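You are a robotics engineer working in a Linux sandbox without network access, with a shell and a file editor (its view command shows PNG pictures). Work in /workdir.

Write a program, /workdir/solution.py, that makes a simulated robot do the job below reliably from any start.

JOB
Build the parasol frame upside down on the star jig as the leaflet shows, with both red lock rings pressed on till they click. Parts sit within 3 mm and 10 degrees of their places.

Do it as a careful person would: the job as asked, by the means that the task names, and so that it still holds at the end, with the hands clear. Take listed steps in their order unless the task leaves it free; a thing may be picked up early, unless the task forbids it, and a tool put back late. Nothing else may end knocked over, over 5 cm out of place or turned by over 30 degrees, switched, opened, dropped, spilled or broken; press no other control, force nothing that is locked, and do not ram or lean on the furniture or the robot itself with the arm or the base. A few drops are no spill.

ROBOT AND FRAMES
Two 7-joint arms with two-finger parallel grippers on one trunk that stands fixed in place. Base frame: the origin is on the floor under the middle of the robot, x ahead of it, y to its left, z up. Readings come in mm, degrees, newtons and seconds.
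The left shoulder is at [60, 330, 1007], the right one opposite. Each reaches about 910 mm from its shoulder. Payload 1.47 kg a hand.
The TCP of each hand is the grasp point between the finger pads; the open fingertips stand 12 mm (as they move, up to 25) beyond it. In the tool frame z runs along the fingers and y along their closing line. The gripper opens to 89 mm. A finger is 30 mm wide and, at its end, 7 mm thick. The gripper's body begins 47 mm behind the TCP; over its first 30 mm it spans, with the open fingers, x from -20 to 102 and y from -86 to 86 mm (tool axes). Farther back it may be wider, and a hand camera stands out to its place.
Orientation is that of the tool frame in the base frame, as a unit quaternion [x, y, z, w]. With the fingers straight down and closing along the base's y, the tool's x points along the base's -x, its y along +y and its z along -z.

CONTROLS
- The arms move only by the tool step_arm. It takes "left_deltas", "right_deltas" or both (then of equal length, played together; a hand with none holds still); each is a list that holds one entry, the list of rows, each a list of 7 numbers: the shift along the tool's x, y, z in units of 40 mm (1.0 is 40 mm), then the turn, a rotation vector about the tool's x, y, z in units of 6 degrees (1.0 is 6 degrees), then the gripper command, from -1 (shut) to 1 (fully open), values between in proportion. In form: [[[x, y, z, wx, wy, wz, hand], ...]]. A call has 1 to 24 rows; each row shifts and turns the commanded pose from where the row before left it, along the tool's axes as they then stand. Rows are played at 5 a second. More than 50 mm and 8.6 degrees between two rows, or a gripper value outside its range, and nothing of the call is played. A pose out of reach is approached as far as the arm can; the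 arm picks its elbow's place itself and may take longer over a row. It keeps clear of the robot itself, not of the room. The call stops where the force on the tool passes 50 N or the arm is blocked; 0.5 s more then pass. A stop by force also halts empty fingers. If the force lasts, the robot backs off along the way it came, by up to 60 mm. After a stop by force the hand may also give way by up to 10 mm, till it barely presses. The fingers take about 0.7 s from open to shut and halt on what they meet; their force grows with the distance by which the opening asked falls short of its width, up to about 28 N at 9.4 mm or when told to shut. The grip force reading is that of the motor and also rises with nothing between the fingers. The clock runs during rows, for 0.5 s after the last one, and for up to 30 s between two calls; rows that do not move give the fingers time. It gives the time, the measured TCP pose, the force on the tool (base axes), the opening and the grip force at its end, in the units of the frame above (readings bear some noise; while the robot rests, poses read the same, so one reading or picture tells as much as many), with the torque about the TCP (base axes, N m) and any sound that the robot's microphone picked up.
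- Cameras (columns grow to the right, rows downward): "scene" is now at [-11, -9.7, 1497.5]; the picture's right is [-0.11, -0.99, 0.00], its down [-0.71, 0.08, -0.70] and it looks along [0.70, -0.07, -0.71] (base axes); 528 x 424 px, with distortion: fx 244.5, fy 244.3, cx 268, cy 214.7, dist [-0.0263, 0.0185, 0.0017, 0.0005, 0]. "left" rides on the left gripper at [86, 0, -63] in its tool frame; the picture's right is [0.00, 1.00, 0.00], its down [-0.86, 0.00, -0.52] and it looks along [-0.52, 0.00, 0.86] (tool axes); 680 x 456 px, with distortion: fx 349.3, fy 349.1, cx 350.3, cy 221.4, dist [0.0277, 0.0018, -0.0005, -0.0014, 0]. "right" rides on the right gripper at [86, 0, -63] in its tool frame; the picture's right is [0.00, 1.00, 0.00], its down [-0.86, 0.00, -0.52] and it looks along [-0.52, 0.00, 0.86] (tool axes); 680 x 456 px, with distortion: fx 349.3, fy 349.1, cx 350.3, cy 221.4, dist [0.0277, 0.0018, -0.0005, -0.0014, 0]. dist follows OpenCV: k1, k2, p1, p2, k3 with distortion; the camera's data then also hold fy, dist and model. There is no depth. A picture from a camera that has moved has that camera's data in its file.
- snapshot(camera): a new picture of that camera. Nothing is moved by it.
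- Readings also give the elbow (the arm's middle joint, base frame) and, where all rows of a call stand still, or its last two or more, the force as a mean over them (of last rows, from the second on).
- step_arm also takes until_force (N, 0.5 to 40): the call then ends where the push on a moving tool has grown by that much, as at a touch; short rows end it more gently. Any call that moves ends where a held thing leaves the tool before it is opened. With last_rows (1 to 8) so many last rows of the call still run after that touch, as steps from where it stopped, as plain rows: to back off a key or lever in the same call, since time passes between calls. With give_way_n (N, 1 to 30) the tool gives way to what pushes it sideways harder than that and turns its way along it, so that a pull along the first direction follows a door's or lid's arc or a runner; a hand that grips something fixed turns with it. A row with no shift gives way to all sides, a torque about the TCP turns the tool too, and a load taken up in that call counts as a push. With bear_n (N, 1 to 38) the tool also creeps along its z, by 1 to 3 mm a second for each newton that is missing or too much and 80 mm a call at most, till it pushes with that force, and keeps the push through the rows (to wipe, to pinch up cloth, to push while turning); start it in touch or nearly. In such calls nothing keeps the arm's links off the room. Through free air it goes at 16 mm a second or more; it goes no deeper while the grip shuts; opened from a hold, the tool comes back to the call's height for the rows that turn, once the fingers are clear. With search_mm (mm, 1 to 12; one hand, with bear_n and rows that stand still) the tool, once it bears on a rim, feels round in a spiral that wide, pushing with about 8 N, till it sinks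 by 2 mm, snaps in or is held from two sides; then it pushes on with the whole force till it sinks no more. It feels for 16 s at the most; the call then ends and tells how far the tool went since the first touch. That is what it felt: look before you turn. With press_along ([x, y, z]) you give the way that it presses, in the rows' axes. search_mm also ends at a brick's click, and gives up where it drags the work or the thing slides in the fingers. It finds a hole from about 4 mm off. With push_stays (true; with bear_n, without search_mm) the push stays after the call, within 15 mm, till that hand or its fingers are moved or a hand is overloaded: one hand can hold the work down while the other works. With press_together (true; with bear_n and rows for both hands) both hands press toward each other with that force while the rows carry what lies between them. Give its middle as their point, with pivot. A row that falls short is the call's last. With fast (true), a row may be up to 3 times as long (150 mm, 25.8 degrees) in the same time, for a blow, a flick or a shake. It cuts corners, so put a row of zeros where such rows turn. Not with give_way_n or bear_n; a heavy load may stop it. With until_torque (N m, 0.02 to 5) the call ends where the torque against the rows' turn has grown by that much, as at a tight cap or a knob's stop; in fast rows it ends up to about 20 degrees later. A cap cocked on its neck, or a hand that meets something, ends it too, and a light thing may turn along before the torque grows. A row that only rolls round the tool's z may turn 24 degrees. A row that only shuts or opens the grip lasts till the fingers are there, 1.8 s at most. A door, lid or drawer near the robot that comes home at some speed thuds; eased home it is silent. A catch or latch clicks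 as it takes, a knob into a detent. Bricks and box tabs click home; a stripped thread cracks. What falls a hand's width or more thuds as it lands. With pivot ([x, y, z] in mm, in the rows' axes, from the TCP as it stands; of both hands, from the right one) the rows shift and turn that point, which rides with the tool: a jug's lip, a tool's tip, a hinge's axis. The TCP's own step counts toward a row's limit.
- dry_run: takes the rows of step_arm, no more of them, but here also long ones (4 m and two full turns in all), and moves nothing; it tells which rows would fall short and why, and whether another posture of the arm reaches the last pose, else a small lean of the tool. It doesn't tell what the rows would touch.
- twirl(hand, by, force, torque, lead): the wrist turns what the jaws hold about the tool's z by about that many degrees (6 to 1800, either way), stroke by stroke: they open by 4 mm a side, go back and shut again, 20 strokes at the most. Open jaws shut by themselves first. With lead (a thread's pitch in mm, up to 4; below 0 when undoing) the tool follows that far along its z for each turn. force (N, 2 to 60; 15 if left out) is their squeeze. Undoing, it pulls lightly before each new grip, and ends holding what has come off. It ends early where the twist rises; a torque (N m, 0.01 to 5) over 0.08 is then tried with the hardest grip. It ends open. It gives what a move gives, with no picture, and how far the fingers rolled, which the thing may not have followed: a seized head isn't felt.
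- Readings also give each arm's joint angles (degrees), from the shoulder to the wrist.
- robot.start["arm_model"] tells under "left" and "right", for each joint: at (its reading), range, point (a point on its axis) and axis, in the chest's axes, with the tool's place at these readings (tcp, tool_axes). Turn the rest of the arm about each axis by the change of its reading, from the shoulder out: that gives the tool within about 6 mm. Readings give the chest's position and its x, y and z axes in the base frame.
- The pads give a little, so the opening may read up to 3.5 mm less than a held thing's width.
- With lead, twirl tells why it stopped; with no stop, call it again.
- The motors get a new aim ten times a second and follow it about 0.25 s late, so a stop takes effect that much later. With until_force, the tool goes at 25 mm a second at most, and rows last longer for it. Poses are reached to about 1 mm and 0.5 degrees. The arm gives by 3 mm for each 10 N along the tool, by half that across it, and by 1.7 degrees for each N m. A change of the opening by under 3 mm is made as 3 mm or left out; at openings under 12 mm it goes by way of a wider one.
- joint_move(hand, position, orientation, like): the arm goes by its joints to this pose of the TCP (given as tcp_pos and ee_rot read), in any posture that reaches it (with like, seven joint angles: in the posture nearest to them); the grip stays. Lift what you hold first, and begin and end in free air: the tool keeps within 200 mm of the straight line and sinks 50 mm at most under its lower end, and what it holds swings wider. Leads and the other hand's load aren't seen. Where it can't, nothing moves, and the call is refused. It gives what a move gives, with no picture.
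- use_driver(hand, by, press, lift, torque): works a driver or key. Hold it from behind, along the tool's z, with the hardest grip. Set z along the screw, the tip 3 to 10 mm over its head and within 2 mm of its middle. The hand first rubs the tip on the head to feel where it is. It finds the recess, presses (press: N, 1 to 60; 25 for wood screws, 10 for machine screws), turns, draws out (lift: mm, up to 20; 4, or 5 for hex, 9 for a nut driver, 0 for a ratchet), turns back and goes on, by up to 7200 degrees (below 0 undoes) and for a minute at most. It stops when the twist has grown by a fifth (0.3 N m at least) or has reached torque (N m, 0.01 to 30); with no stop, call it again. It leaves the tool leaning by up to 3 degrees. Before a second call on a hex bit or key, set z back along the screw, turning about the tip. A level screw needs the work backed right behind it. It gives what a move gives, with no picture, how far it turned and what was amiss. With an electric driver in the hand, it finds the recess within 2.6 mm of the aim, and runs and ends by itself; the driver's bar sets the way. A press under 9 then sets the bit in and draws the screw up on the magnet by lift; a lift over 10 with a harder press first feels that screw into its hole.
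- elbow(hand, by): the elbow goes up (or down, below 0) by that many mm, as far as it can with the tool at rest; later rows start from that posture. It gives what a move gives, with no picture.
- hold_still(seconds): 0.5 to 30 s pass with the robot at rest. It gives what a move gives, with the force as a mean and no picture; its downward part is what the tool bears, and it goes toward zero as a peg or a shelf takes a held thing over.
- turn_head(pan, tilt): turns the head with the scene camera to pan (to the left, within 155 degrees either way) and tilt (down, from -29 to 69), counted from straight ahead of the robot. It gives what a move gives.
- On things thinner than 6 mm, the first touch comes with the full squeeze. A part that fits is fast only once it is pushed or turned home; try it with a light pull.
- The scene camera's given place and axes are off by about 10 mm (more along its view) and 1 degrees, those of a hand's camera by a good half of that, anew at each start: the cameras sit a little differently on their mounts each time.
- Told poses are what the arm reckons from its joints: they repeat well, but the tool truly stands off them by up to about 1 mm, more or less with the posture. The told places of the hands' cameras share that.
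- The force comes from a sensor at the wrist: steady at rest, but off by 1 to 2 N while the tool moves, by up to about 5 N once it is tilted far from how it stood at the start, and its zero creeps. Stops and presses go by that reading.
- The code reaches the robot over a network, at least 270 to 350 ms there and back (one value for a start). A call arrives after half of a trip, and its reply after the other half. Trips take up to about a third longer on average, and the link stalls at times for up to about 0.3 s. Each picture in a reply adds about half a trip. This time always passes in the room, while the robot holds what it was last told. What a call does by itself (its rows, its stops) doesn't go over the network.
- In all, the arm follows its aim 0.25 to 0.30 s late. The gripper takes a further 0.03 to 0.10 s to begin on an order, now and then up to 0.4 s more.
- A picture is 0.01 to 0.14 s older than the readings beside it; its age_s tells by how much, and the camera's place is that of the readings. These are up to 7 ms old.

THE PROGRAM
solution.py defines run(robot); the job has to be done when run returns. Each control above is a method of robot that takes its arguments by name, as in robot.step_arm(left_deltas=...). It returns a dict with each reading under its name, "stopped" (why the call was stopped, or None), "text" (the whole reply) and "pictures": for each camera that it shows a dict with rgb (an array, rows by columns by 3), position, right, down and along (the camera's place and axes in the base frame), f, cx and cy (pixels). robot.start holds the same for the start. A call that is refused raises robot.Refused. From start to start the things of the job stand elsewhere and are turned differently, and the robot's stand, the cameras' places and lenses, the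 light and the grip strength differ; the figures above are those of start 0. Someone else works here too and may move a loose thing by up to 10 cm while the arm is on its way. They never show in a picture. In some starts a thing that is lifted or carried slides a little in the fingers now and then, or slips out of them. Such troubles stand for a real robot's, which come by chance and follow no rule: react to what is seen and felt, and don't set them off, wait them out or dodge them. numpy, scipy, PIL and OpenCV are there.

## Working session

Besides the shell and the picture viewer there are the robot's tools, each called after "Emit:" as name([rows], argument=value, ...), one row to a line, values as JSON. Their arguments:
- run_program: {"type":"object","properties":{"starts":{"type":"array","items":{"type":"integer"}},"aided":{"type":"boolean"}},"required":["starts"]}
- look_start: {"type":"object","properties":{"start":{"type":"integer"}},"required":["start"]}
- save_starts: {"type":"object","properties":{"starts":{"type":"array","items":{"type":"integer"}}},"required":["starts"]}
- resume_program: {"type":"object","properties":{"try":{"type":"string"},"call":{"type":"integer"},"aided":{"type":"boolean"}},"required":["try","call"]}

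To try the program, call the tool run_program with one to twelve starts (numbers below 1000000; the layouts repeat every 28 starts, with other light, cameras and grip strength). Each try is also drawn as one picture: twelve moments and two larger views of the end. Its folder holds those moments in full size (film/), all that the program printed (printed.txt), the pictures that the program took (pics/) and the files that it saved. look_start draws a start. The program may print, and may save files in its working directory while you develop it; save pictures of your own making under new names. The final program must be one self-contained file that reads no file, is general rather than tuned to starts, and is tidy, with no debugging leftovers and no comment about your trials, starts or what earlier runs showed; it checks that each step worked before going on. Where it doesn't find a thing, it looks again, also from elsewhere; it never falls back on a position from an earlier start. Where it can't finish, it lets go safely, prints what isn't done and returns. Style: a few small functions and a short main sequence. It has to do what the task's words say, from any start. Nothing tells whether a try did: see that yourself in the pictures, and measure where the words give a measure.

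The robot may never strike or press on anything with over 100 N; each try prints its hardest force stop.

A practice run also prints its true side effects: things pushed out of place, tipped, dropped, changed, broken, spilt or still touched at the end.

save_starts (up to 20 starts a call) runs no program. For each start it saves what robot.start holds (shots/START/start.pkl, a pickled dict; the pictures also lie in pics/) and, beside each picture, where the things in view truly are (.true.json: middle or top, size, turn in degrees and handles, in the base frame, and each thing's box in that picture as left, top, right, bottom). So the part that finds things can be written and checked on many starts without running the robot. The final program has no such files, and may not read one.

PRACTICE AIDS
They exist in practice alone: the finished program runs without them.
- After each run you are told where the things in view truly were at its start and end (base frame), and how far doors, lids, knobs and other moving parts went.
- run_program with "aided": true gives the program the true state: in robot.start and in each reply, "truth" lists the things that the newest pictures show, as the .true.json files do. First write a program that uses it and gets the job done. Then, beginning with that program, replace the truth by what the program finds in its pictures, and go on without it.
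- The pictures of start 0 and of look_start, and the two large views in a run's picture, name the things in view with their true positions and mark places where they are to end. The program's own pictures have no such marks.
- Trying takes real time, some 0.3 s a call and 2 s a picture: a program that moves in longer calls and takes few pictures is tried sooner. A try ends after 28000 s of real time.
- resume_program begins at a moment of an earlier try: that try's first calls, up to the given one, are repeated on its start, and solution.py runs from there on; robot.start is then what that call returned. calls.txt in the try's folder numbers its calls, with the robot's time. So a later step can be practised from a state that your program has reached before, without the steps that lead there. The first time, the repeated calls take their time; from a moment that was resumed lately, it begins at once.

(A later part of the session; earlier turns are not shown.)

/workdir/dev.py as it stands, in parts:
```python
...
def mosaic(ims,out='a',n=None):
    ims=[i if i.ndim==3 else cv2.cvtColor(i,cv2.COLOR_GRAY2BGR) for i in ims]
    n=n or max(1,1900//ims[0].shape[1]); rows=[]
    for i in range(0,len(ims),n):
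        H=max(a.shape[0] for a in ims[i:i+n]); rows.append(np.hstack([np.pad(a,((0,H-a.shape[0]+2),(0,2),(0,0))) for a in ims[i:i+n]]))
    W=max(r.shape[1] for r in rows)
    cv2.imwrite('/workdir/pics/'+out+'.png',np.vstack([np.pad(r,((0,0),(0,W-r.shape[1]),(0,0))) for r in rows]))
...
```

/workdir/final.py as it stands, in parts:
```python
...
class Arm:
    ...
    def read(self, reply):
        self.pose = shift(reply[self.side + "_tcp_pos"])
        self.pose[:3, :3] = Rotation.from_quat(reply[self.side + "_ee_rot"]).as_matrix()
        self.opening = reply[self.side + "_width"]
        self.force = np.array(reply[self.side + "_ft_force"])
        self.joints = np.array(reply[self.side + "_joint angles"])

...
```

Emit:
run_program(starts=[114,117,120,123,125,126,128,130,132,135,137,139])

```text
start 114: the program ran to its end; ended at 1109 s after 547 calls; force stops 0; side effects: none; picture: runs/055_start114/film.png
truly, at the start (base frame, mm): star jig middle [665.0, 35.0, 797.0], turned -90.0 degrees; wide notch middle [541.0, 420.0, 752.0], turned 38.0 degrees; wide runner middle [489.0, -316.0, 758.0], turned 72.0 degrees; curved rib middle [671.0, 380.0, 785.0], turned -2.0 degrees; silver stretcher middle [726.0, -193.0, 761.0], turned 9.0 degrees; curved rib middle [670.0, 354.0, 785.0], turned -2.0 degrees; silver stretcher middle [729.0, -219.0, 761.0], turned 9.0 degrees; curved rib middle [670.0, 328.0, 785.0], turned -2.0 degrees; silver stretcher middle [733.0, -245.0, 761.0], turned 9.0 degrees; curved rib middle [669.0, 302.0, 785.0], turned -2.0 degrees; silver stretcher middle [737.0, -271.0, 761.0], turned 9.0 degrees; curved rib middle [668.0, 276.0, 785.0], turned -2.0 degrees; silver stretcher middle [741.0, -296.0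, 761.0], turned 9.0 degrees; curved rib middle [667.0, 250.0, 785.0], turned -2.0 degrees; silver stretcher middle [745.0, -322.0, 761.0], turned 9.0 degrees; red lock ring middle [528.0, 307.0, 753.0], turned 149.0 degrees
truly, at the end (base frame, mm): star jig middle [665.0, 35.0, 797.0], turned -90.0 degrees; wide notch middle [665.0, 35.0, 770.0], turned -29.0 degrees; wide runner middle [665.0, 35.0, 826.0], turned 32.0 degrees; curved rib middle [739.0, -7.0, 793.0], turned -30.0 degrees; silver stretcher middle [707.0, 59.0, 800.0], turned 30.0 degrees; curved rib middle [665.0, -50.0, 792.0], turned -90.0 degrees; silver stretcher middle [664.0, 84.0, 800.0], turned 90.0 degrees; curved rib middle [592.0, -8.0, 792.0], turned -150.0 degrees; silver stretcher middle [623.0, 59.0, 800.0], turned 150.0 degrees; curved rib middle [591.0, 77.0, 792.0], turned 150.0 degrees; silver stretcher middle [623.0, 10.0, 800.0], turned -150.0 degrees; curved rib middle [665.0, 120.0, 792.0], turned 90.0 degrees; silver stretcher middle [665.0, -14.0, 800.0], turned -90.0 degrees; curved rib middle [739.0, 78.0, 792.0], turned 30.0 degrees; silver stretcher middle [708.0, 11.0, 800.0], turned -29.0 degrees; red lock ring middle [665.0, 35.0, 775.0], turned 127.0 degrees

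start 117: the program ran to its end; ended at 1108 s after 542 calls; force stops 0; side effects: none; picture: runs/055_start117/film.png
truly, at the start (base frame, mm): star jig middle [446.0, 35.0, 797.0], turned 98.0 degrees; wide notch middle [353.0, 271.0, 750.0], turned 86.0 degrees; wide runner middle [344.0, -254.0, 758.0], turned -98.0 degrees; curved rib middle [530.0, 396.0, 785.0], turned 1.0 degrees; silver stretcher middle [529.0, -204.0, 761.0], turned 2.0 degrees; curved rib middle [530.0, 370.0, 785.0], turned 1.0 degrees; silver stretcher middle [530.0, -230.0, 761.0], turned 2.0 degrees; curved rib middle [531.0, 344.0, 785.0], turned 1.0 degrees; silver stretcher middle [531.0, -256.0, 761.0], turned 2.0 degrees; curved rib middle [531.0, 318.0, 785.0], turned 1.0 degrees; silver stretcher middle [532.0, -282.0, 761.0], turned 2.0 degrees; curved rib middle [532.0, 292.0, 785.0], turned 1.0 degrees; silver stretcher middle [533.0, -308.0, 761.0], turned 2.0 degrees; curved rib middle [532.0, 266.0, 785.0], turned 1.0 degrees; silver stretcher middle [533.0, -334.0, 761.0], turned 2.0 degrees; red lock ring middle [381.0, 382.0, 753.0], turned -177.0 degrees
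truly, at the end (base frame, mm): star jig middle [446.0, 35.0, 797.0], turned 98.0 degrees; wide notch middle [446.0, 35.0, 770.0], turned 100.0 degrees; wide runner middle [446.0, 35.0, 826.0], turned 36.0 degrees; curved rib middle [526.0, 3.0, 793.0], turned -22.0 degrees; silver stretcher middle [484.0, 65.0, 800.0], turned 39.0 degrees; curved rib middle [458.0, -50.0, 793.0], turned -82.0 degrees; curved rib middle [379.0, -18.0, 792.0], turned -142.0 degrees; curved rib middle [366.0, 66.0, 792.0], turned 158.0 degrees; curved rib middle [434.0, 119.0, 792.0], turned 98.0 degrees; curved rib middle [512.0, 88.0, 792.0], turned 38.0 degrees; red lock ring middle [446.0, 35.0, 775.0], turned 177.0 degrees; red lock ring middle [446.0, 35.0, 823.0], turned -167.0 degrees; curved rib holder middle [500.0, 330.0, 775.0], turned -89.0 degrees; stretcher holder middle [513.0, -270.0, 752.0], turned -88.0 degrees; square blue handle middle [535.0, -835.0, 777.0], turned -90.0 degrees

start 120: the program ran to its end; ended at 1202 s after 577 calls; force stops 0; side effects: none; picture: runs/055_start120/film.png
truly, at the start (base frame, mm): star jig middle [515.0, -15.0, 797.0], turned -90.0 degrees; wide notch middle [392.0, 377.0, 752.0], turned 88.0 degrees; wide runner middle [431.0, -404.0, 763.0], turned 150.0 degrees; curved rib middle [525.0, 340.0, 785.0], turned 0.0 degrees; silver stretcher middle [531.0, -233.0, 761.0], turned 5.0 degrees; curved rib middle [525.0, 314.0, 785.0], turned 0.0 degrees; silver stretcher middle [533.0, -259.0, 761.0], turned 5.0 degrees; curved rib middle [525.0, 288.0, 785.0], turned 0.0 degrees; silver stretcher middle [535.0, -285.0, 761.0], turned 5.0 degrees; curved rib middle [525.0, 262.0, 785.0], turned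 0.0 degrees; silver stretcher middle [538.0, -311.0, 761.0], turned 5.0 degrees; curved rib middle [525.0, 236.0, 785.0], turned 0.0 degrees; silver stretcher middle [540.0, -337.0, 761.0], turned 5.0 degrees; curved rib middle [525.0, 210.0, 785.0], turned 0.0 degrees; silver stretcher middle [542.0, -363.0, 761.0], turned 5.0 degrees; red lock ring middle [351.0, 200.0, 744.0], turned 72.0 degrees
truly, at the end (base frame, mm): star jig middle [515.0, -15.0, 797.0], turned -90.0 degrees; wide notch middle [515.0, -15.0, 770.0], turned 147.0 degrees; wide runner middle [515.0, -15.0, 826.0], turned -88.0 degrees; curved rib middle [589.0, -58.0, 793.0], turned -30.0 degrees; silver stretcher middle [557.0, 10.0, 800.0], turned 30.0 degrees; curved rib middle [515.0, -100.0, 792.0], turned -90.0 degrees; silver stretcher middle [516.0, 34.0, 800.0], turned 89.0 degrees; curved rib middle [441.0, -57.0, 792.0], turned -150.0 degrees; silver stretcher middle [473.0, 9.0, 800.0], turned 150.0 degrees; curved rib middle [441.0, 28.0, 792.0], turned 150.0 degrees; silver stretcher middle [473.0, -39.0, 800.0], turned -150.0 degrees; curved rib middle [516.0, 71.0, 792.0], turned 90.0 degrees; silver stretcher middle [515.0, -63.0, 800.0], turned -90.0 degrees; curved rib middle [589.0, 28.0, 792.0], turned 30.0 degrees; silver stretcher middle [557.0, -39.0, 800.0], turned -30.0 degrees; red lock ring middle [515.0, -15.0, 775.0], turned 171.0 degrees
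notch: it has moved

start 123: the program ran to its end; ended at 1132 s after 555 calls; force stops 0; side effects: none; picture: runs/055_start123/film.png
truly, at the start (base frame, mm): star jig middle [577.0, -9.0, 797.0], turned -172.0 degrees; wide notch middle [463.0, 373.0, 752.0], turned 58.0 degrees; wide runner middle [435.0, -373.0, 758.0], turned -43.0 degrees; curved rib middle [625.0, 340.0, 785.0], turned 0.0 degrees; silver stretcher middle [631.0, -224.0, 761.0], turned -2.0 degrees; curved rib middle [625.0, 314.0, 785.0], turned 0.0 degrees; silver stretcher middle [630.0, -250.0, 761.0], turned -2.0 degrees; curved rib middle [625.0, 288.0, 785.0], turned 0.0 degrees; silver stretcher middle [629.0, -276.0, 761.0], turned -2.0 degrees; curved rib middle [625.0, 262.0, 785.0], turned 0.0 degrees; silver stretcher middle [628.0, -302.0, 761.0], turned -2.0 degrees; curved rib middle [625.0, 236.0, 785.0], turned 0.0 degrees; silver stretcher middle [627.0, -328.0, 761.0], turned -2.0 degrees; curved rib middle [625.0, 210.0, 785.0], turned 0.0 degrees; silver stretcher middle [626.0, -354.0, 761.0], turned -2.0 degrees; red lock ring middle [632.0, 225.0, 753.0], turned -18.0 degrees
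truly, at the end (base frame, mm): star jig middle [577.0, -9.0, 797.0], turned -172.0 degrees; wide notch middle [577.0, -9.0, 770.0], turned 68.0 degrees; wide runner middle [577.0, -9.0, 826.0], turned -50.0 degrees; curved rib middle [630.0, -77.0, 793.0], turned -52.0 degrees; silver stretcher middle [625.0, -2.0, 800.0], turned 7.0 degrees; curved rib middle [544.0, -88.0, 793.0], turned -112.0 degrees; silver stretcher middle [595.0, 36.0, 800.0], turned 67.0 degrees; curved rib middle [493.0, -21.0, 792.0], turned -172.0 degrees; silver stretcher middle [547.0, 29.0, 800.0], turned 128.0 degrees; curved rib middle [525.0, 58.0, 792.0], turned 128.0 degrees; silver stretcher middle [529.0, -16.0, 800.0], turned -172.0 degrees; curved rib middle [609.0, 69.0, 792.0], turned 68.0 degrees; silver stretcher middle [558.0, -55.0, 800.0], turned -113.0 degrees; curved rib middle [661.0, 3.0, 792.0], turned 8.0 degrees; silver stretcher middle [607.0, -47.0, 800.0], turned -53.0 degrees; red lock ring middle [577.0, -9.0, 775.0], turned -6.0 degrees

start 125: the program ran to its end; ended at 1142 s after 542 calls; force stops 0; side effects: none; picture: runs/055_start125/film.png
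truly, at the start (base frame, mm): star jig middle [415.0, -15.0, 797.0], turned -90.0 degrees; wide notch middle [298.0, 235.0, 759.0], turned -101.0 degrees; wide runner middle [482.0, -406.0, 767.0], turned -148.0 degrees; curved rib middle [423.0, 322.0, 785.0], turned 2.0 degrees; silver stretcher middle [400.0, -286.0, 761.0], turned -9.0 degrees; curved rib middle [424.0, 296.0, 785.0], turned 2.0 degrees; silver stretcher middle [396.0, -311.0, 761.0], turned -9.0 degrees; curved rib middle [425.0, 270.0, 785.0], turned 2.0 degrees; silver stretcher middle [392.0, -337.0, 761.0], turned -9.0 degrees; curved rib middle [426.0, 244.0, 785.0], turned 2.0 degrees; silver stretcher middle [388.0, -363.0, 761.0], turned -9.0 degrees; curved rib middle [426.0, 218.0, 785.0], turned 2.0 degrees; silver stretcher middle [384.0, -388.0, 761.0], turned -9.0 degrees; curved rib middle [427.0, 192.0, 785.0], turned 2.0 degrees; silver stretcher middle [380.0, -414.0, 761.0], turned -9.0 degrees; red lock ring middle [414.0, 222.0, 753.0], turned -165.0 degrees
truly, at the end (base frame, mm): star jig middle [415.0, -15.0, 797.0], turned -90.0 degrees; wide notch middle [415.0, -15.0, 770.0], turned -90.0 degrees; wide runner middle [415.0, -15.0, 826.0], turned -91.0 degrees; curved rib middle [489.0, -58.0, 793.0], turned -30.0 degrees; silver stretcher middle [457.0, 10.0, 800.0], turned 30.0 degrees; curved rib middle [415.0, -100.0, 793.0], turned -90.0 degrees; curved rib middle [341.0, -58.0, 792.0], turned -150.0 degrees; curved rib middle [341.0, 28.0, 792.0], turned 150.0 degrees; curved rib middle [415.0, 70.0, 792.0], turned 90.0 degrees; curved rib middle [488.0, 28.0, 792.0], turned 30.0 degrees; red lock ring middle [415.0, -15.0, 775.0], turned -172.0 degrees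; red lock ring middle [415.0, -15.0, 823.0], turned -91.0 degrees; stretcher holder middle [372.0, -347.0, 752.0], turned -99.0 degrees; curved rib holder middle [394.0, 256.0, 775.0], turned -88.0 degrees; white tray middle [745.0, -465.0, 755.0], turned -90.0 degrees; red cloth middle [743.0, 395.0, 761.0], its own corners [[692.0, 501.0, 755.0], [747.0, 432.0, 741.0], [676.0, 247.0, 741.0], [780.0, 447.0, 741.0]], 27% lying open

start 126: the program ran to its end; ended at 1142 s after 553 calls; force stops 0; side effects: none; picture: runs/055_start126/film.png
truly, at the start (base frame, mm): star jig middle [615.0, 85.0, 797.0], turned -90.0 degrees; wide notch middle [474.0, 371.0, 759.0], turned 54.0 degrees; wide runner middle [508.0, -299.0, 762.0], turned -8.0 degrees; curved rib middle [620.0, 433.0, 785.0], turned 3.0 degrees; silver stretcher middle [613.0, -147.0, 761.0], turned -8.0 degrees; curved rib middle [621.0, 407.0, 785.0], turned 3.0 degrees; silver stretcher middle [609.0, -173.0, 761.0], turned -8.0 degrees; curved rib middle [622.0, 381.0, 785.0], turned 3.0 degrees; silver stretcher middle [606.0, -199.0, 761.0], turned -8.0 degrees; curved rib middle [623.0, 355.0, 785.0], turned 3.0 degrees; silver stretcher middle [602.0, -224.0, 761.0], turned -8.0 degrees; curved rib middle [624.0, 329.0, 785.0], turned 3.0 degrees; silver stretcher middle [599.0, -250.0, 761.0], turned -8.0 degrees; curved rib middle [626.0, 303.0, 785.0], turned 3.0 degrees; silver stretcher middle [595.0, -276.0, 761.0], turned -8.0 degrees; red lock ring middle [490.0, 479.0, 744.0], turned 114.0 degrees
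truly, at the end (base frame, mm): star jig middle [615.0, 85.0, 797.0], turned -90.0 degrees; wide notch middle [615.0, 85.0, 770.0], turned 89.0 degrees; wide runner middle [615.0, 85.0, 826.0], turned 91.0 degrees; curved rib middle [689.0, 42.0, 793.0], turned -30.0 degrees; silver stretcher middle [657.0, 109.0, 800.0], turned 30.0 degrees; curved rib middle [615.0, 0.0, 792.0], turned -90.0 degrees; silver stretcher middle [615.0, 133.0, 800.0], turned 90.0 degrees; curved rib middle [541.0, 42.0, 792.0], turned -150.0 degrees; curved rib middle [541.0, 127.0, 792.0], turned 150.0 degrees; curved rib middle [615.0, 170.0, 792.0], turned 90.0 degrees; curved rib middle [689.0, 127.0, 792.0], turned 30.0 degrees; red lock ring middle [615.0, 85.0, 775.0], turned 20.0 degrees; red lock ring middle [615.0, 85.0, 823.0], turned -48.0 degrees; curved rib holder middle [592.0, 367.0, 775.0], turned -87.0 degrees; stretcher holder middle [585.0, -209.0, 752.0], turned -98.0 degrees

start 128: the program ran to its end; ended at 1116 s after 546 calls; force stops 0; side effects: none; picture: runs/055_start128/film.png
truly, at the start (base frame, mm): star jig middle [615.0, -115.0, 797.0], turned -90.0 degrees; wide notch middle [484.0, 228.0, 759.0], turned -49.0 degrees; wide runner middle [458.0, -493.0, 762.0], turned -152.0 degrees; curved rib middle [618.0, 230.0, 785.0], turned 5.0 degrees; silver stretcher middle [606.0, -351.0, 761.0], turned 3.0 degrees; curved rib middle [620.0, 204.0, 785.0], turned 5.0 degrees; silver stretcher middle [608.0, -377.0, 761.0], turned 3.0 degrees; curved rib middle [622.0, 179.0, 785.0], turned 5.0 degrees; silver stretcher middle [609.0, -403.0, 761.0], turned 3.0 degrees; curved rib middle [624.0, 153.0, 785.0], turned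 5.0 degrees; silver stretcher middle [611.0, -429.0, 761.0], turned 3.0 degrees; curved rib middle [626.0, 127.0, 785.0], turned 5.0 degrees; silver stretcher middle [612.0, -455.0, 761.0], turned 3.0 degrees; curved rib middle [629.0, 101.0, 785.0], turned 5.0 degrees; silver stretcher middle [614.0, -481.0, 761.0], turned 3.0 degrees; red lock ring middle [461.0, 113.0, 749.0], turned -66.0 degrees
truly, at the end (base frame, mm): star jig middle [615.0, -115.0, 797.0], turned -90.0 degrees; wide notch middle [615.0, -115.0, 770.0], turned -150.0 degrees; wide runner middle [615.0, -115.0, 826.0], turned 30.0 degrees; curved rib middle [689.0, -157.0, 793.0], turned -30.0 degrees; silver stretcher middle [657.0, -90.0, 800.0], turned 30.0 degrees; curved rib middle [615.0, -200.0, 792.0], turned -90.0 degrees; silver stretcher middle [615.0, -66.0, 800.0], turned 90.0 degrees; curved rib middle [541.0, -157.0, 792.0], turned -150.0 degrees; silver stretcher middle [573.0, -90.0, 800.0], turned 150.0 degrees; curved rib middle [541.0, -72.0, 792.0], turned 150.0 degrees; silver stretcher middle [573.0, -139.0, 800.0], turned -150.0 degrees; curved rib middle [615.0, -29.0, 792.0], turned 90.0 degrees; silver stretcher middle [615.0, -163.0, 800.0], turned -90.0 degrees; curved rib middle [689.0, -72.0, 792.0], turned 30.0 degrees; silver stretcher middle [657.0, -139.0, 800.0], turned -30.0 degrees; red lock ring middle [615.0, -115.0, 775.0], turned 67.0 degrees

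start 130: the program ran to its end; ended at 1144 s after 552 calls; force stops 0; side effects: none; picture: runs/055_start130/film.png
truly, at the start (base frame, mm): star jig middle [665.0, -115.0, 797.0], turned -90.0 degrees; wide notch middle [540.0, 99.0, 759.0], turned 143.0 degrees; wide runner middle [560.0, -466.0, 767.0], turned -108.0 degrees; curved rib middle [671.0, 233.0, 785.0], turned 1.0 degrees; silver stretcher middle [694.0, -334.0, 761.0], turned -3.0 degrees; curved rib middle [672.0, 207.0, 785.0], turned 1.0 degrees; silver stretcher middle [693.0, -360.0, 761.0], turned -3.0 degrees; curved rib middle [672.0, 181.0, 785.0], turned 1.0 degrees; silver stretcher middle [691.0, -386.0, 761.0], turned -3.0 degrees; curved rib middle [673.0, 155.0, 785.0], turned 1.0 degrees; silver stretcher middle [690.0, -412.0, 761.0], turned -3.0 degrees; curved rib middle [673.0, 129.0, 785.0], turned 1.0 degrees; silver stretcher middle [688.0, -438.0, 761.0], turned -3.0 degrees; curved rib middle [674.0, 103.0, 785.0], turned 1.0 degrees; silver stretcher middle [687.0, -464.0, 761.0], turned -3.0 degrees; red lock ring middle [673.0, 144.0, 753.0], turned 47.0 degrees
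truly, at the end (base frame, mm): star jig middle [665.0, -115.0, 797.0], turned -90.0 degrees; wide notch middle [665.0, -115.0, 770.0], turned 150.0 degrees; wide runner middle [665.0, -115.0, 826.0], turned -90.0 degrees; curved rib middle [739.0, -158.0, 793.0], turned -30.0 degrees; silver stretcher middle [707.0, -91.0, 800.0], turned 30.0 degrees; curved rib middle [665.0, -201.0, 793.0], turned -90.0 degrees; silver stretcher middle [665.0, -66.0, 800.0], turned 90.0 degrees; curved rib middle [591.0, -158.0, 792.0], turned -150.0 degrees; silver stretcher middle [665.0, -164.0, 800.0], turned -90.0 degrees; curved rib middle [591.0, -73.0, 792.0], turned 150.0 degrees; silver stretcher middle [623.0, -91.0, 800.0], turned 150.0 degrees; curved rib middle [665.0, -30.0, 792.0], turned 90.0 degrees; silver stretcher middle [623.0, -139.0, 800.0], turned -150.0 degrees; curved rib middle [739.0, -72.0, 792.0], turned 30.0 degrees; silver stretcher middle [708.0, -140.0, 800.0], turned -30.0 degrees; red lock ring middle [665.0, -115.0, 775.0], turned 34.0 degrees
runner: the right arm did not get to [ 590. -142.  925.]

start 132: the program ran to its end; ended at 1159 s after 547 calls; force stops 0; side effects: none; picture: runs/055_start132/film.png
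truly, at the start (base frame, mm): star jig middle [615.0, -65.0, 797.0], turned -90.0 degrees; wide notch middle [450.0, 261.0, 750.0], turned -73.0 degrees; wide runner middle [452.0, -343.0, 762.0], turned -87.0 degrees; curved rib middle [625.0, 290.0, 785.0], turned 0.0 degrees; silver stretcher middle [622.0, -295.0, 761.0], turned -12.0 degrees; curved rib middle [625.0, 264.0, 785.0], turned 0.0 degrees; silver stretcher middle [616.0, -320.0, 761.0], turned -12.0 degrees; curved rib middle [625.0, 238.0, 785.0], turned 0.0 degrees; silver stretcher middle [611.0, -346.0, 761.0], turned -12.0 degrees; curved rib middle [625.0, 212.0, 785.0], turned 0.0 degrees; silver stretcher middle [605.0, -371.0, 761.0], turned -12.0 degrees; curved rib middle [625.0, 186.0, 785.0], turned 0.0 degrees; silver stretcher middle [600.0, -397.0, 761.0], turned -12.0 degrees; curved rib middle [625.0, 160.0, 785.0], turned 0.0 degrees; silver stretcher middle [594.0, -422.0, 761.0], turned -12.0 degrees; red lock ring middle [616.0, 182.0, 753.0], turned -128.0 degrees
truly, at the end (base frame, mm): star jig middle [615.0, -65.0, 797.0], turned -90.0 degrees; wide notch middle [615.0, -65.0, 770.0], turned -29.0 degrees; wide runner middle [615.0, -65.0, 826.0], turned 151.0 degrees; curved rib middle [690.0, -108.0, 793.0], turned -30.0 degrees; silver stretcher middle [657.0, -41.0, 800.0], turned 30.0 degrees; curved rib middle [615.0, -151.0, 793.0], turned -90.0 degrees; silver stretcher middle [615.0, -17.0, 800.0], turned 90.0 degrees; curved rib middle [541.0, -108.0, 792.0], turned -150.0 degrees; silver stretcher middle [573.0, -42.0, 800.0], turned 150.0 degrees; curved rib middle [541.0, -23.0, 792.0], turned 150.0 degrees; silver stretcher middle [573.0, -90.0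, 800.0], turned -150.0 degrees; curved rib middle [615.0, 20.0, 792.0], turned 90.0 degrees; silver stretcher middle [615.0, -114.0, 800.0], turned -90.0 degrees; curved rib middle [689.0, -22.0, 792.0], turned 30.0 degrees; silver stretcher middle [658.0, -90.0, 800.0], turned -30.0 degrees; red lock ring middle [615.0, -65.0, 775.0], turned -137.0 degrees

start 135: the program ran to its end; ended at 1091 s after 543 calls; force stops 0; side effects: none; picture: runs/055_start135/film.png
truly, at the start (base frame, mm): star jig middle [715.0, -15.0, 797.0], turned -90.0 degrees; wide notch middle [554.0, 275.0, 756.0], turned -125.0 degrees; wide runner middle [535.0, -377.0, 758.0], turned 10.0 degrees; curved rib middle [714.0, 325.0, 785.0], turned 4.0 degrees; silver stretcher middle [714.0, -240.0, 761.0], turned 0.0 degrees; curved rib middle [716.0, 300.0, 785.0], turned 4.0 degrees; silver stretcher middle [714.0, -266.0, 761.0], turned 0.0 degrees; curved rib middle [718.0, 274.0, 785.0], turned 4.0 degrees; silver stretcher middle [714.0, -292.0, 761.0], turned 0.0 degrees; curved rib middle [719.0, 248.0, 785.0], turned 4.0 degrees; silver stretcher middle [714.0, -318.0, 761.0], turned 0.0 degrees; curved rib middle [721.0, 222.0, 785.0], turned 4.0 degrees; silver stretcher middle [714.0, -344.0, 761.0], turned 0.0 degrees; curved rib middle [723.0, 196.0, 785.0], turned 4.0 degrees; silver stretcher middle [714.0, -370.0, 761.0], turned 0.0 degrees; red lock ring middle [713.0, 318.0, 753.0], turned 107.0 degrees
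truly, at the end (base frame, mm): star jig middle [715.0, -15.0, 797.0], turned -90.0 degrees; wide notch middle [715.0, -15.0, 770.0], turned -30.0 degrees; wide runner middle [715.0, -15.0, 826.0], turned 90.0 degrees; curved rib middle [789.0, -58.0, 793.0], turned -30.0 degrees; silver stretcher middle [757.0, 9.0, 800.0], turned 30.0 degrees; curved rib middle [714.0, -100.0, 792.0], turned -90.0 degrees; silver stretcher middle [715.0, 33.0, 800.0], turned 90.0 degrees; curved rib middle [641.0, -57.0, 792.0], turned -150.0 degrees; silver stretcher middle [673.0, 10.0, 800.0], turned 150.0 degrees; curved rib middle [641.0, 28.0, 792.0], turned 150.0 degrees; silver stretcher middle [673.0, -39.0, 800.0], turned -150.0 degrees; curved rib middle [715.0, 70.0, 792.0], turned 90.0 degrees; silver stretcher middle [715.0, -64.0, 800.0], turned -91.0 degrees; curved rib middle [788.0, 28.0, 792.0], turned 30.0 degrees; red lock ring middle [715.0, -15.0, 775.0], turned 136.0 degrees; red lock ring middle [715.0, -15.0, 823.0], turned -11.0 degrees

start 137: the program ran to its end; ended at 1148 s after 560 calls; force stops 0; side effects: none; picture: runs/055_start137/film.png
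truly, at the start (base frame, mm): star jig middle [615.0, -15.0, 797.0], turned -90.0 degrees; wide notch middle [450.0, 236.0, 750.0], turned 180.0 degrees; wide runner middle [539.0, -412.0, 758.0], turned 107.0 degrees; curved rib middle [625.0, 340.0, 785.0], turned 0.0 degrees; silver stretcher middle [654.0, -220.0, 761.0], turned -3.0 degrees; curved rib middle [625.0, 314.0, 785.0], turned 0.0 degrees; silver stretcher middle [653.0, -246.0, 761.0], turned -3.0 degrees; curved rib middle [625.0, 288.0, 785.0], turned 0.0 degrees; silver stretcher middle [651.0, -272.0, 761.0], turned -3.0 degrees; curved rib middle [625.0, 262.0, 785.0], turned 0.0 degrees; silver stretcher middle [650.0, -298.0, 761.0], turned -3.0 degrees; curved rib middle [625.0, 236.0, 785.0], turned 0.0 degrees; silver stretcher middle [649.0, -324.0, 761.0], turned -3.0 degrees; curved rib middle [625.0, 210.0, 785.0], turned 0.0 degrees; silver stretcher middle [648.0, -350.0, 761.0], turned -3.0 degrees; red lock ring middle [458.0, 373.0, 744.0], turned 43.0 degrees
truly, at the end (base frame, mm): star jig middle [615.0, -15.0, 797.0], turned -90.0 degrees; wide notch middle [615.0, -15.0, 770.0], turned 90.0 degrees; wide runner middle [615.0, -15.0, 826.0], turned 90.0 degrees; curved rib middle [689.0, -58.0, 793.0], turned -30.0 degrees; silver stretcher middle [657.0, 9.0, 800.0], turned 30.0 degrees; curved rib middle [615.0, -100.0, 793.0], turned -90.0 degrees; silver stretcher middle [614.0, 34.0, 800.0], turned 90.0 degrees; curved rib middle [541.0, -58.0, 792.0], turned -150.0 degrees; silver stretcher middle [573.0, 9.0, 800.0], turned 150.0 degrees; curved rib middle [541.0, 28.0, 792.0], turned 150.0 degrees; silver stretcher middle [573.0, -39.0, 800.0], turned -150.0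 degrees; curved rib middle [615.0, 70.0, 792.0], turned 90.0 degrees; silver stretcher middle [615.0, -64.0, 800.0], turned -90.0 degrees; curved rib middle [688.0, 28.0, 792.0], turned 30.0 degrees; silver stretcher middle [657.0, -40.0, 800.0], turned -30.0 degrees; red lock ring middle [615.0, -15.0, 775.0], turned 65.0 degrees

start 139: the program ran to its end; ended at 1106 s after 550 calls; force stops 0; side effects: none; picture: runs/055_start139/film.png
truly, at the start (base frame, mm): star jig middle [665.0, 85.0, 797.0], turned -90.0 degrees; wide notch middle [502.0, 419.0, 750.0], turned 154.0 degrees; wide runner middle [523.0, -321.0, 758.0], turned 30.0 degrees; curved rib middle [681.0, 433.0, 785.0], turned 1.0 degrees; silver stretcher middle [714.0, -133.0, 761.0], turned 13.0 degrees; curved rib middle [681.0, 407.0, 785.0], turned 1.0 degrees; silver stretcher middle [719.0, -158.0, 761.0], turned 13.0 degrees; curved rib middle [682.0, 381.0, 785.0], turned 1.0 degrees; silver stretcher middle [725.0, -183.0, 761.0], turned 13.0 degrees; curved rib middle [682.0, 355.0, 785.0], turned 1.0 degrees; silver stretcher middle [731.0, -209.0, 761.0], turned 13.0 degrees; curved rib middle [682.0, 329.0, 785.0], turned 1.0 degrees; silver stretcher middle [736.0, -234.0, 761.0], turned 13.0 degrees; curved rib middle [682.0, 303.0, 785.0], turned 1.0 degrees; silver stretcher middle [742.0, -260.0, 761.0], turned 13.0 degrees; red lock ring middle [520.0, 334.0, 750.0], turned 26.0 degrees
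truly, at the end (base frame, mm): star jig middle [665.0, 85.0, 797.0], turned -90.0 degrees; wide notch middle [665.0, 86.0, 770.0], turned 149.0 degrees; wide runner middle [665.0, 85.0, 826.0], turned 94.0 degrees; curved rib middle [739.0, 43.0, 792.0], turned -30.0 degrees; silver stretcher middle [707.0, 110.0, 800.0], turned 29.0 degrees; curved rib middle [665.0, 0.0, 792.0], turned -90.0 degrees; silver stretcher middle [665.0, 134.0, 800.0], turned 89.0 degrees; curved rib middle [592.0, 43.0, 792.0], turned -150.0 degrees; silver stretcher middle [623.0, 109.0, 800.0], turned 149.0 degrees; curved rib middle [591.0, 128.0, 792.0], turned 150.0 degrees; silver stretcher middle [623.0, 61.0, 800.0], turned -150.0 degrees; curved rib middle [665.0, 171.0, 793.0], turned 90.0 degrees; silver stretcher middle [665.0, 37.0, 800.0], turned -90.0 degrees; curved rib middle [739.0, 128.0, 792.0], turned 30.0 degrees; red lock ring middle [665.0, 86.0, 775.0], turned 172.0 degrees; red lock ring middle [665.0, 85.0, 823.0], turned 105.0 degrees
```

```bash
cd /workdir; cp solution.py old/final_055.py; cp -r src old/src_055; ls runs/055_start117 runs/055_start117/film; ls runs/055_start117/pics | tail -4; tail -5 runs/055_start117/calls.txt | cut -c1-200; grep -ci "snap \|click" runs/055_*/calls.txt; cat runs/055_*/printed.txt
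```

```text
runs/055_start117:
calls.txt
film
film.png
pics
printed.txt
solution.py

runs/055_start117/film:
00_0s.png
01_39s.png
02_85s.png
03_126s.png
04_184s.png
05_261s.png
06_362s.png
07_500s.png
08_697s.png
09_817s.png
10_957s.png
11_1108s.png
582_right.json
582_right.png
585_right.json
585_right.png
538 1095.0 s step_arm
539 1099.9 s step_arm
540 1101.2 s step_arm
541 1106.4 s joint_move
542 1107.7 s step_arm
runs/055_start114/calls.txt:0
runs/055_start117/calls.txt:0
runs/055_start120/calls.txt:0
runs/055_start123/calls.txt:0
runs/055_start125/calls.txt:0
runs/055_start126/calls.txt:0
runs/055_start128/calls.txt:0
runs/055_start130/calls.txt:0
runs/055_start132/calls.txt:0
runs/055_start135/calls.txt:0
runs/055_start137/calls.txt:0
runs/055_start139/calls.txt:0
notch: it has moved
runner: the right arm did not get to [ 590. -142.  925.]
```

View /workdir/runs/055_start117/film.png

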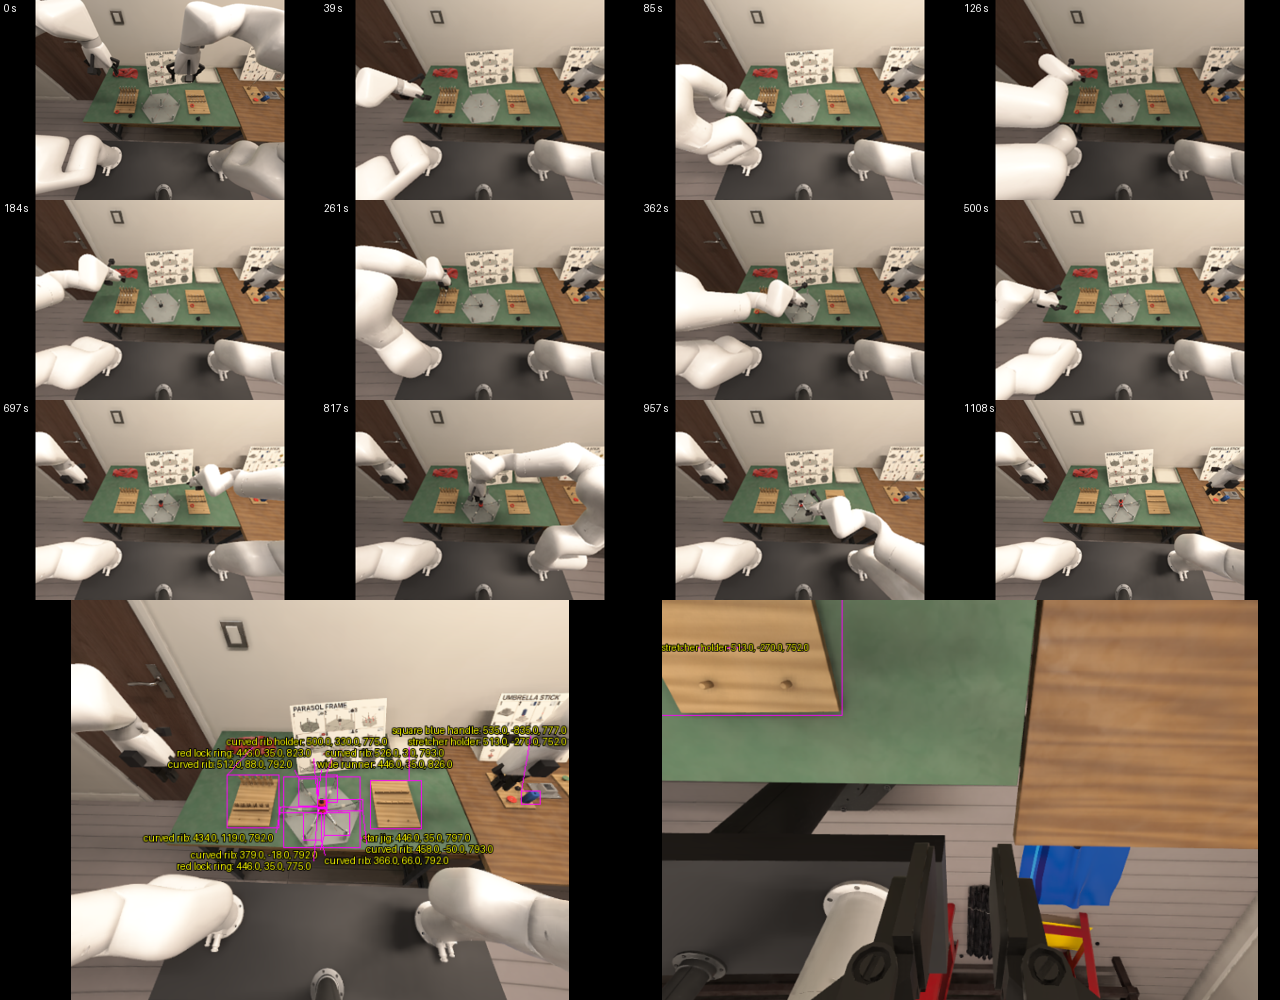

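```bash
cd /workdir; cat > endview.py <<'E'
import sys,glob,cv2,json,numpy as np
from dev import mosaic
ims=[];ims2=[]
for run in sorted(glob.glob(f'runs/{sys.argv[1]}_*')):
    fs=sorted(glob.glob(run+'/pics/*_right.png'),key=lambda f:int(f.split('/')[-1].split('_')[0]))
    im=cv2.imread(fs[-2]); c=im[60:400,170:530]; c=cv2.resize(c,None,fx=1.3,fy=1.3,interpolation=cv2.INTER_CUBIC); cv2.putText(c,run[9:],(4,18),0,.6,(0,255,255),2); ims.append(c)
    f=sorted(glob.glob(run+'/film/*'))[-1]; im=cv2.imread(f); 
    r=im.astype(int); m=(r[...,2]-r[...,1]>70)&(r[...,2]-r[...,0]>70); m[:,:170]=0; m[:,370:]=0; m[:150]=0
    ys,xs=np.nonzero(m); cx,cy=int(np.median(xs)),int(np.median(ys))
    c=cv2.resize(im[max(cy-45,0):cy+55,cx-55:cx+55],None,fx=4,fy=4,interpolation=cv2.INTER_CUBIC); cv2.putText(c,run[9:],(4,18),0,.6,(0,255,255),2); ims2.append(c)
mosaic(ims,'a',4); mosaic(ims2,'b',4)
E
python3 endview.py 055
```

```text
(no output)
```

View /workdir/pics/a.png

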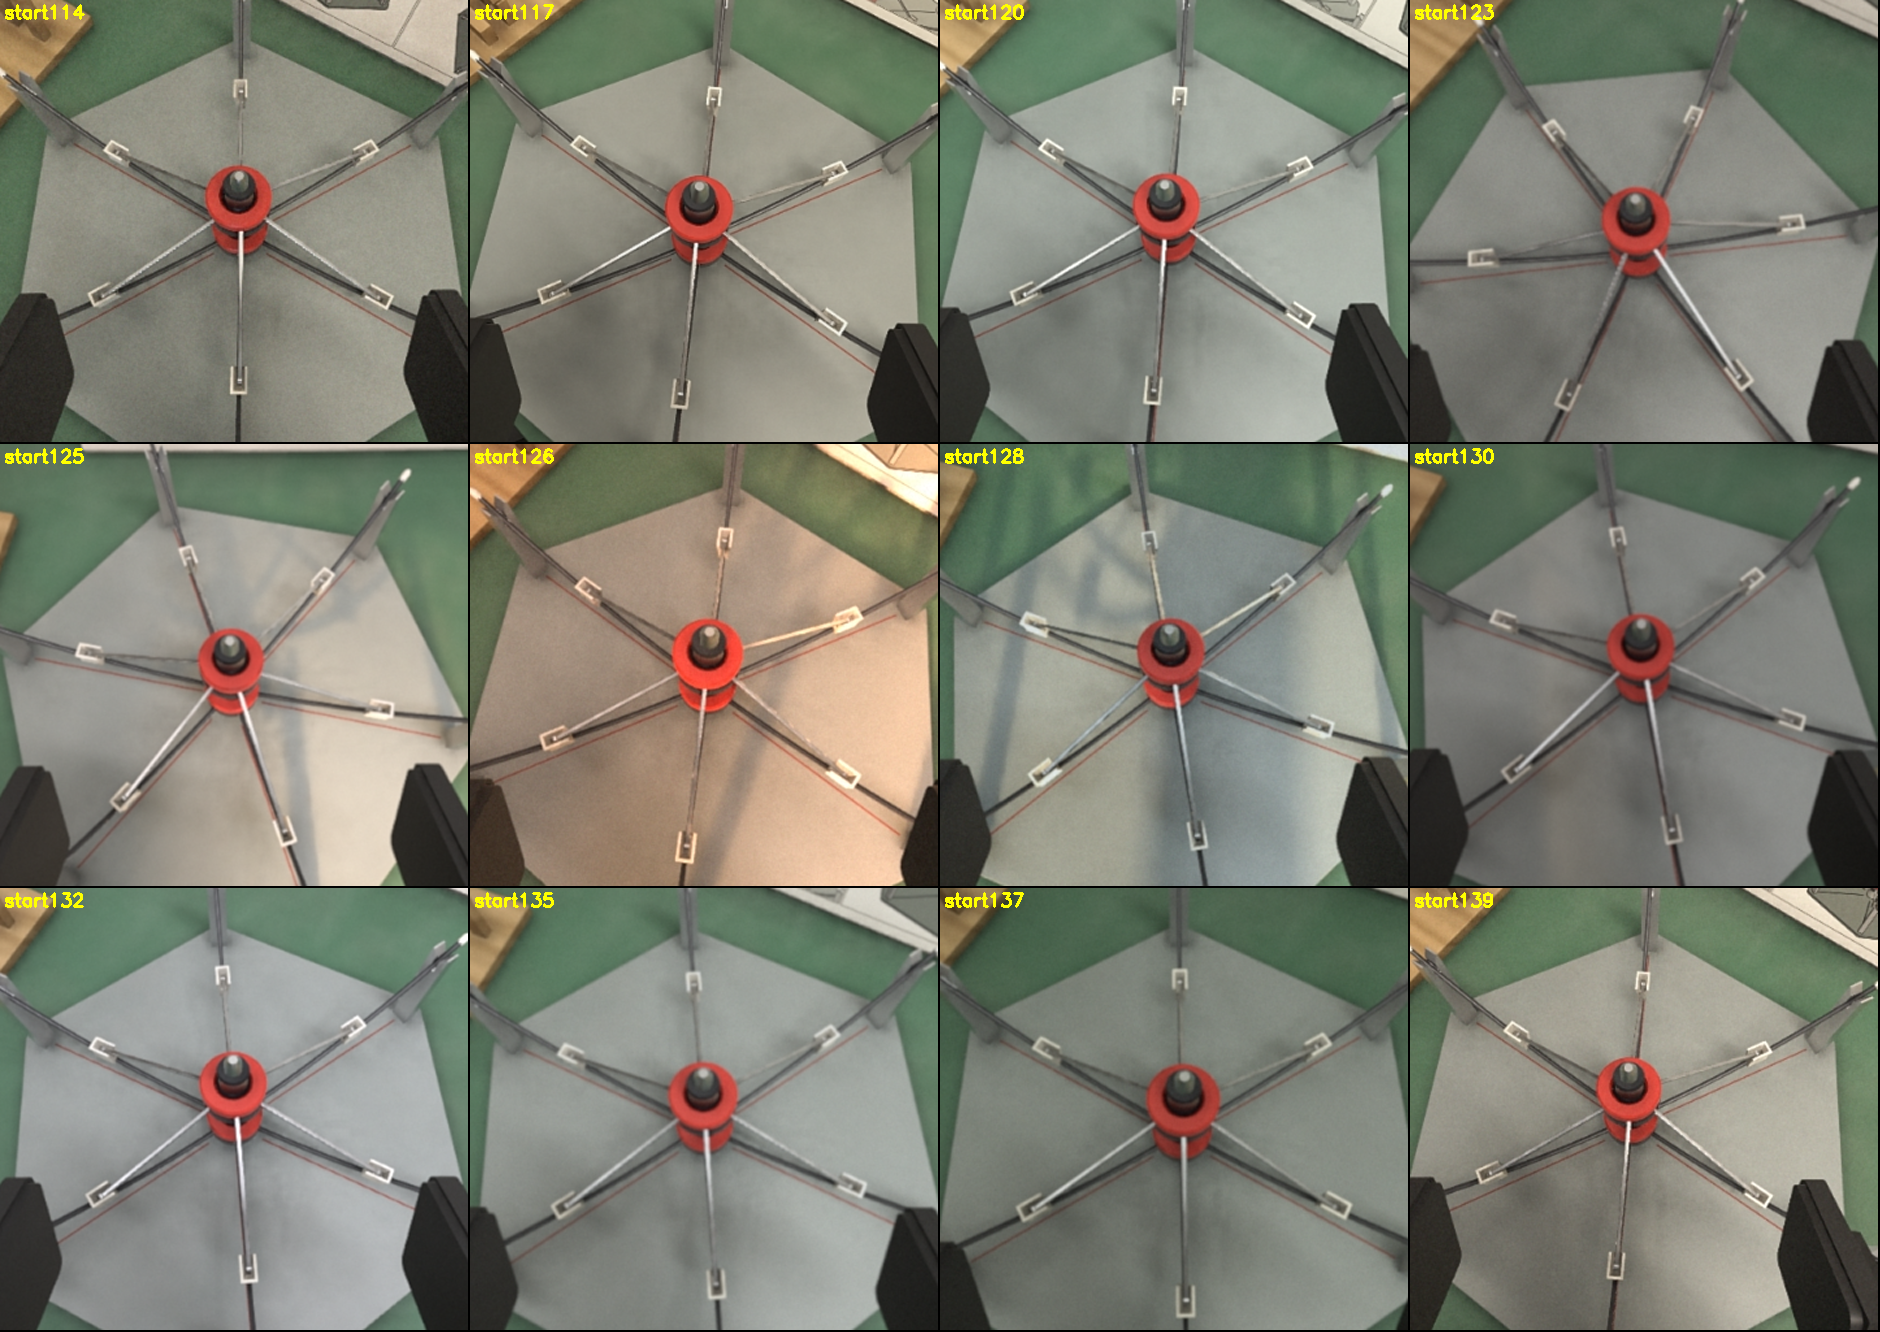

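View /workdir/pics/b.png

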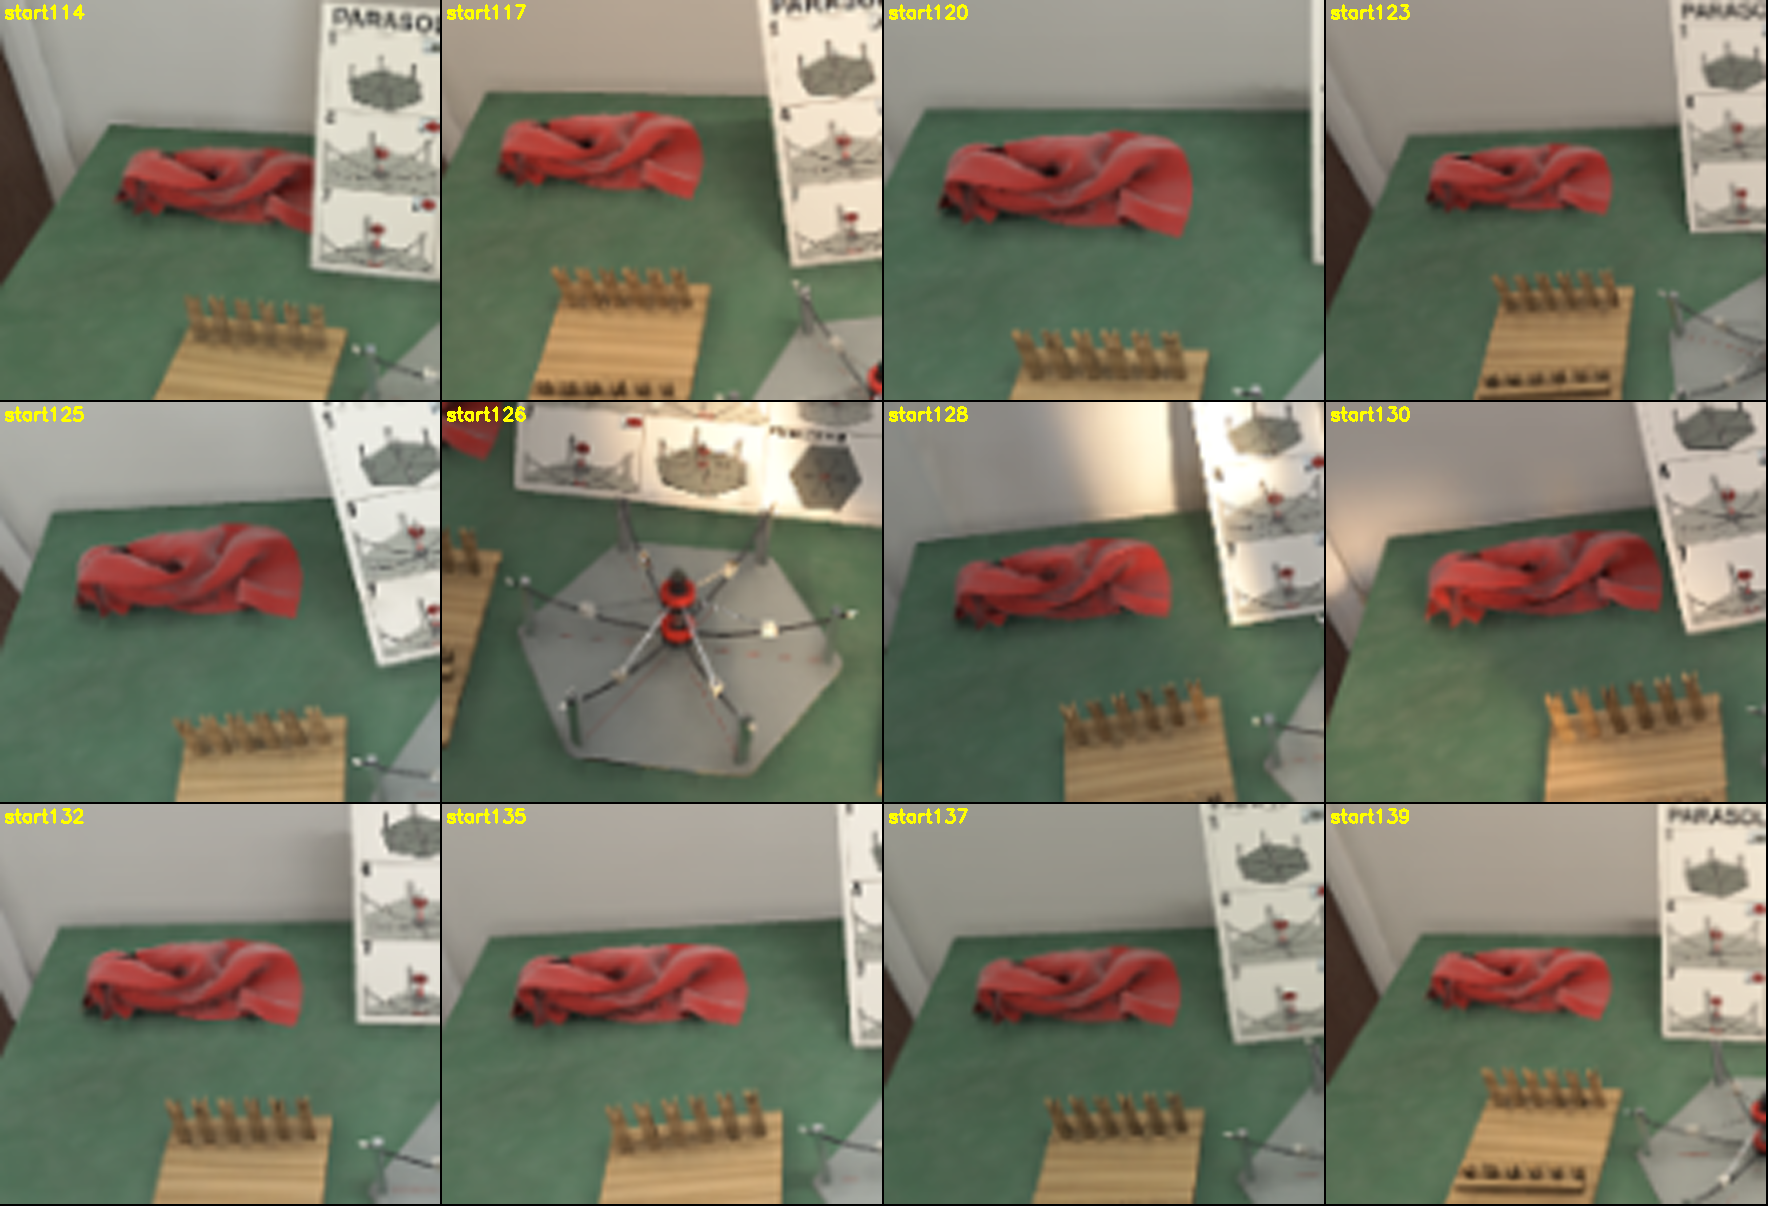

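```bash
cd /workdir; python3 - <<'E'
s=open('endview.py').read()
s=s.replace("m[:,:170]=0; m[:,370:]=0; m[:150]=0","m[:,:225]=0; m[:,330:]=0; m[:150]=0; m=cv2.erode(m.astype(np.uint8),np.ones((2,2))); m[:np.nonzero(m)[0].max()-18]=0")
open('endview.py','w').write(s)
E
python3 endview.py 055; grep -n "joint_move" runs/055_*/calls.txt | wc -l; awk '$1>=275 && $1<=330' runs/055_start130/calls.txt | tr '\n' ';' | cut -c1-1500
```

```text
64
275 570.1 s step_arm;276 572.1 s step_arm;277 574.0 s step_arm;278 575.9 s step_arm;279 579.4 s step_arm;280 584.7 s step_arm;281 588.8 s step_arm;282 589.2 s snapshot;283 593.8 s step_arm;284 594.1 s snapshot;285 598.7 s step_arm;286 600.6 s step_arm;287 601.0 s snapshot;288 605.7 s step_arm;289 606.1 s snapshot;290 610.1 s step_arm;291 610.5 s snapshot;292 616.0 s step_arm;293 616.4 s snapshot;294 619.7 s step_arm;295 620.0 s snapshot;296 623.5 s step_arm;297 625.4 s step_arm;298 625.8 s snapshot;299 629.7 s step_arm;300 631.6 s step_arm;301 632.0 s snapshot;302 635.9 s step_arm;303 637.9 s step_arm;304 638.4 s snapshot;305 651.3 s step_arm;306 653.2 s step_arm;307 653.5 s snapshot;308 655.5 s step_arm;309 657.8 s step_arm;310 659.3 s step_arm;311 661.6 s step_arm;312 662.0 s snapshot;313 664.7 s step_arm;314 668.1 s joint_move;315 670.8 s step_arm;316 672.5 s step_arm;317 672.9 s snapshot;318 675.0 s step_arm;319 676.5 s step_arm;320 678.1 s step_arm;321 683.8 s step_arm;322 685.5 s step_arm;323 687.5 s step_arm;324 689.4 s step_arm;325 692.4 s step_arm;326 695.3 s step_arm;327 699.0 s joint_move;328 700.0 s step_arm;329 701.4 s step_arm;330 702.8 s step_arm;
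```

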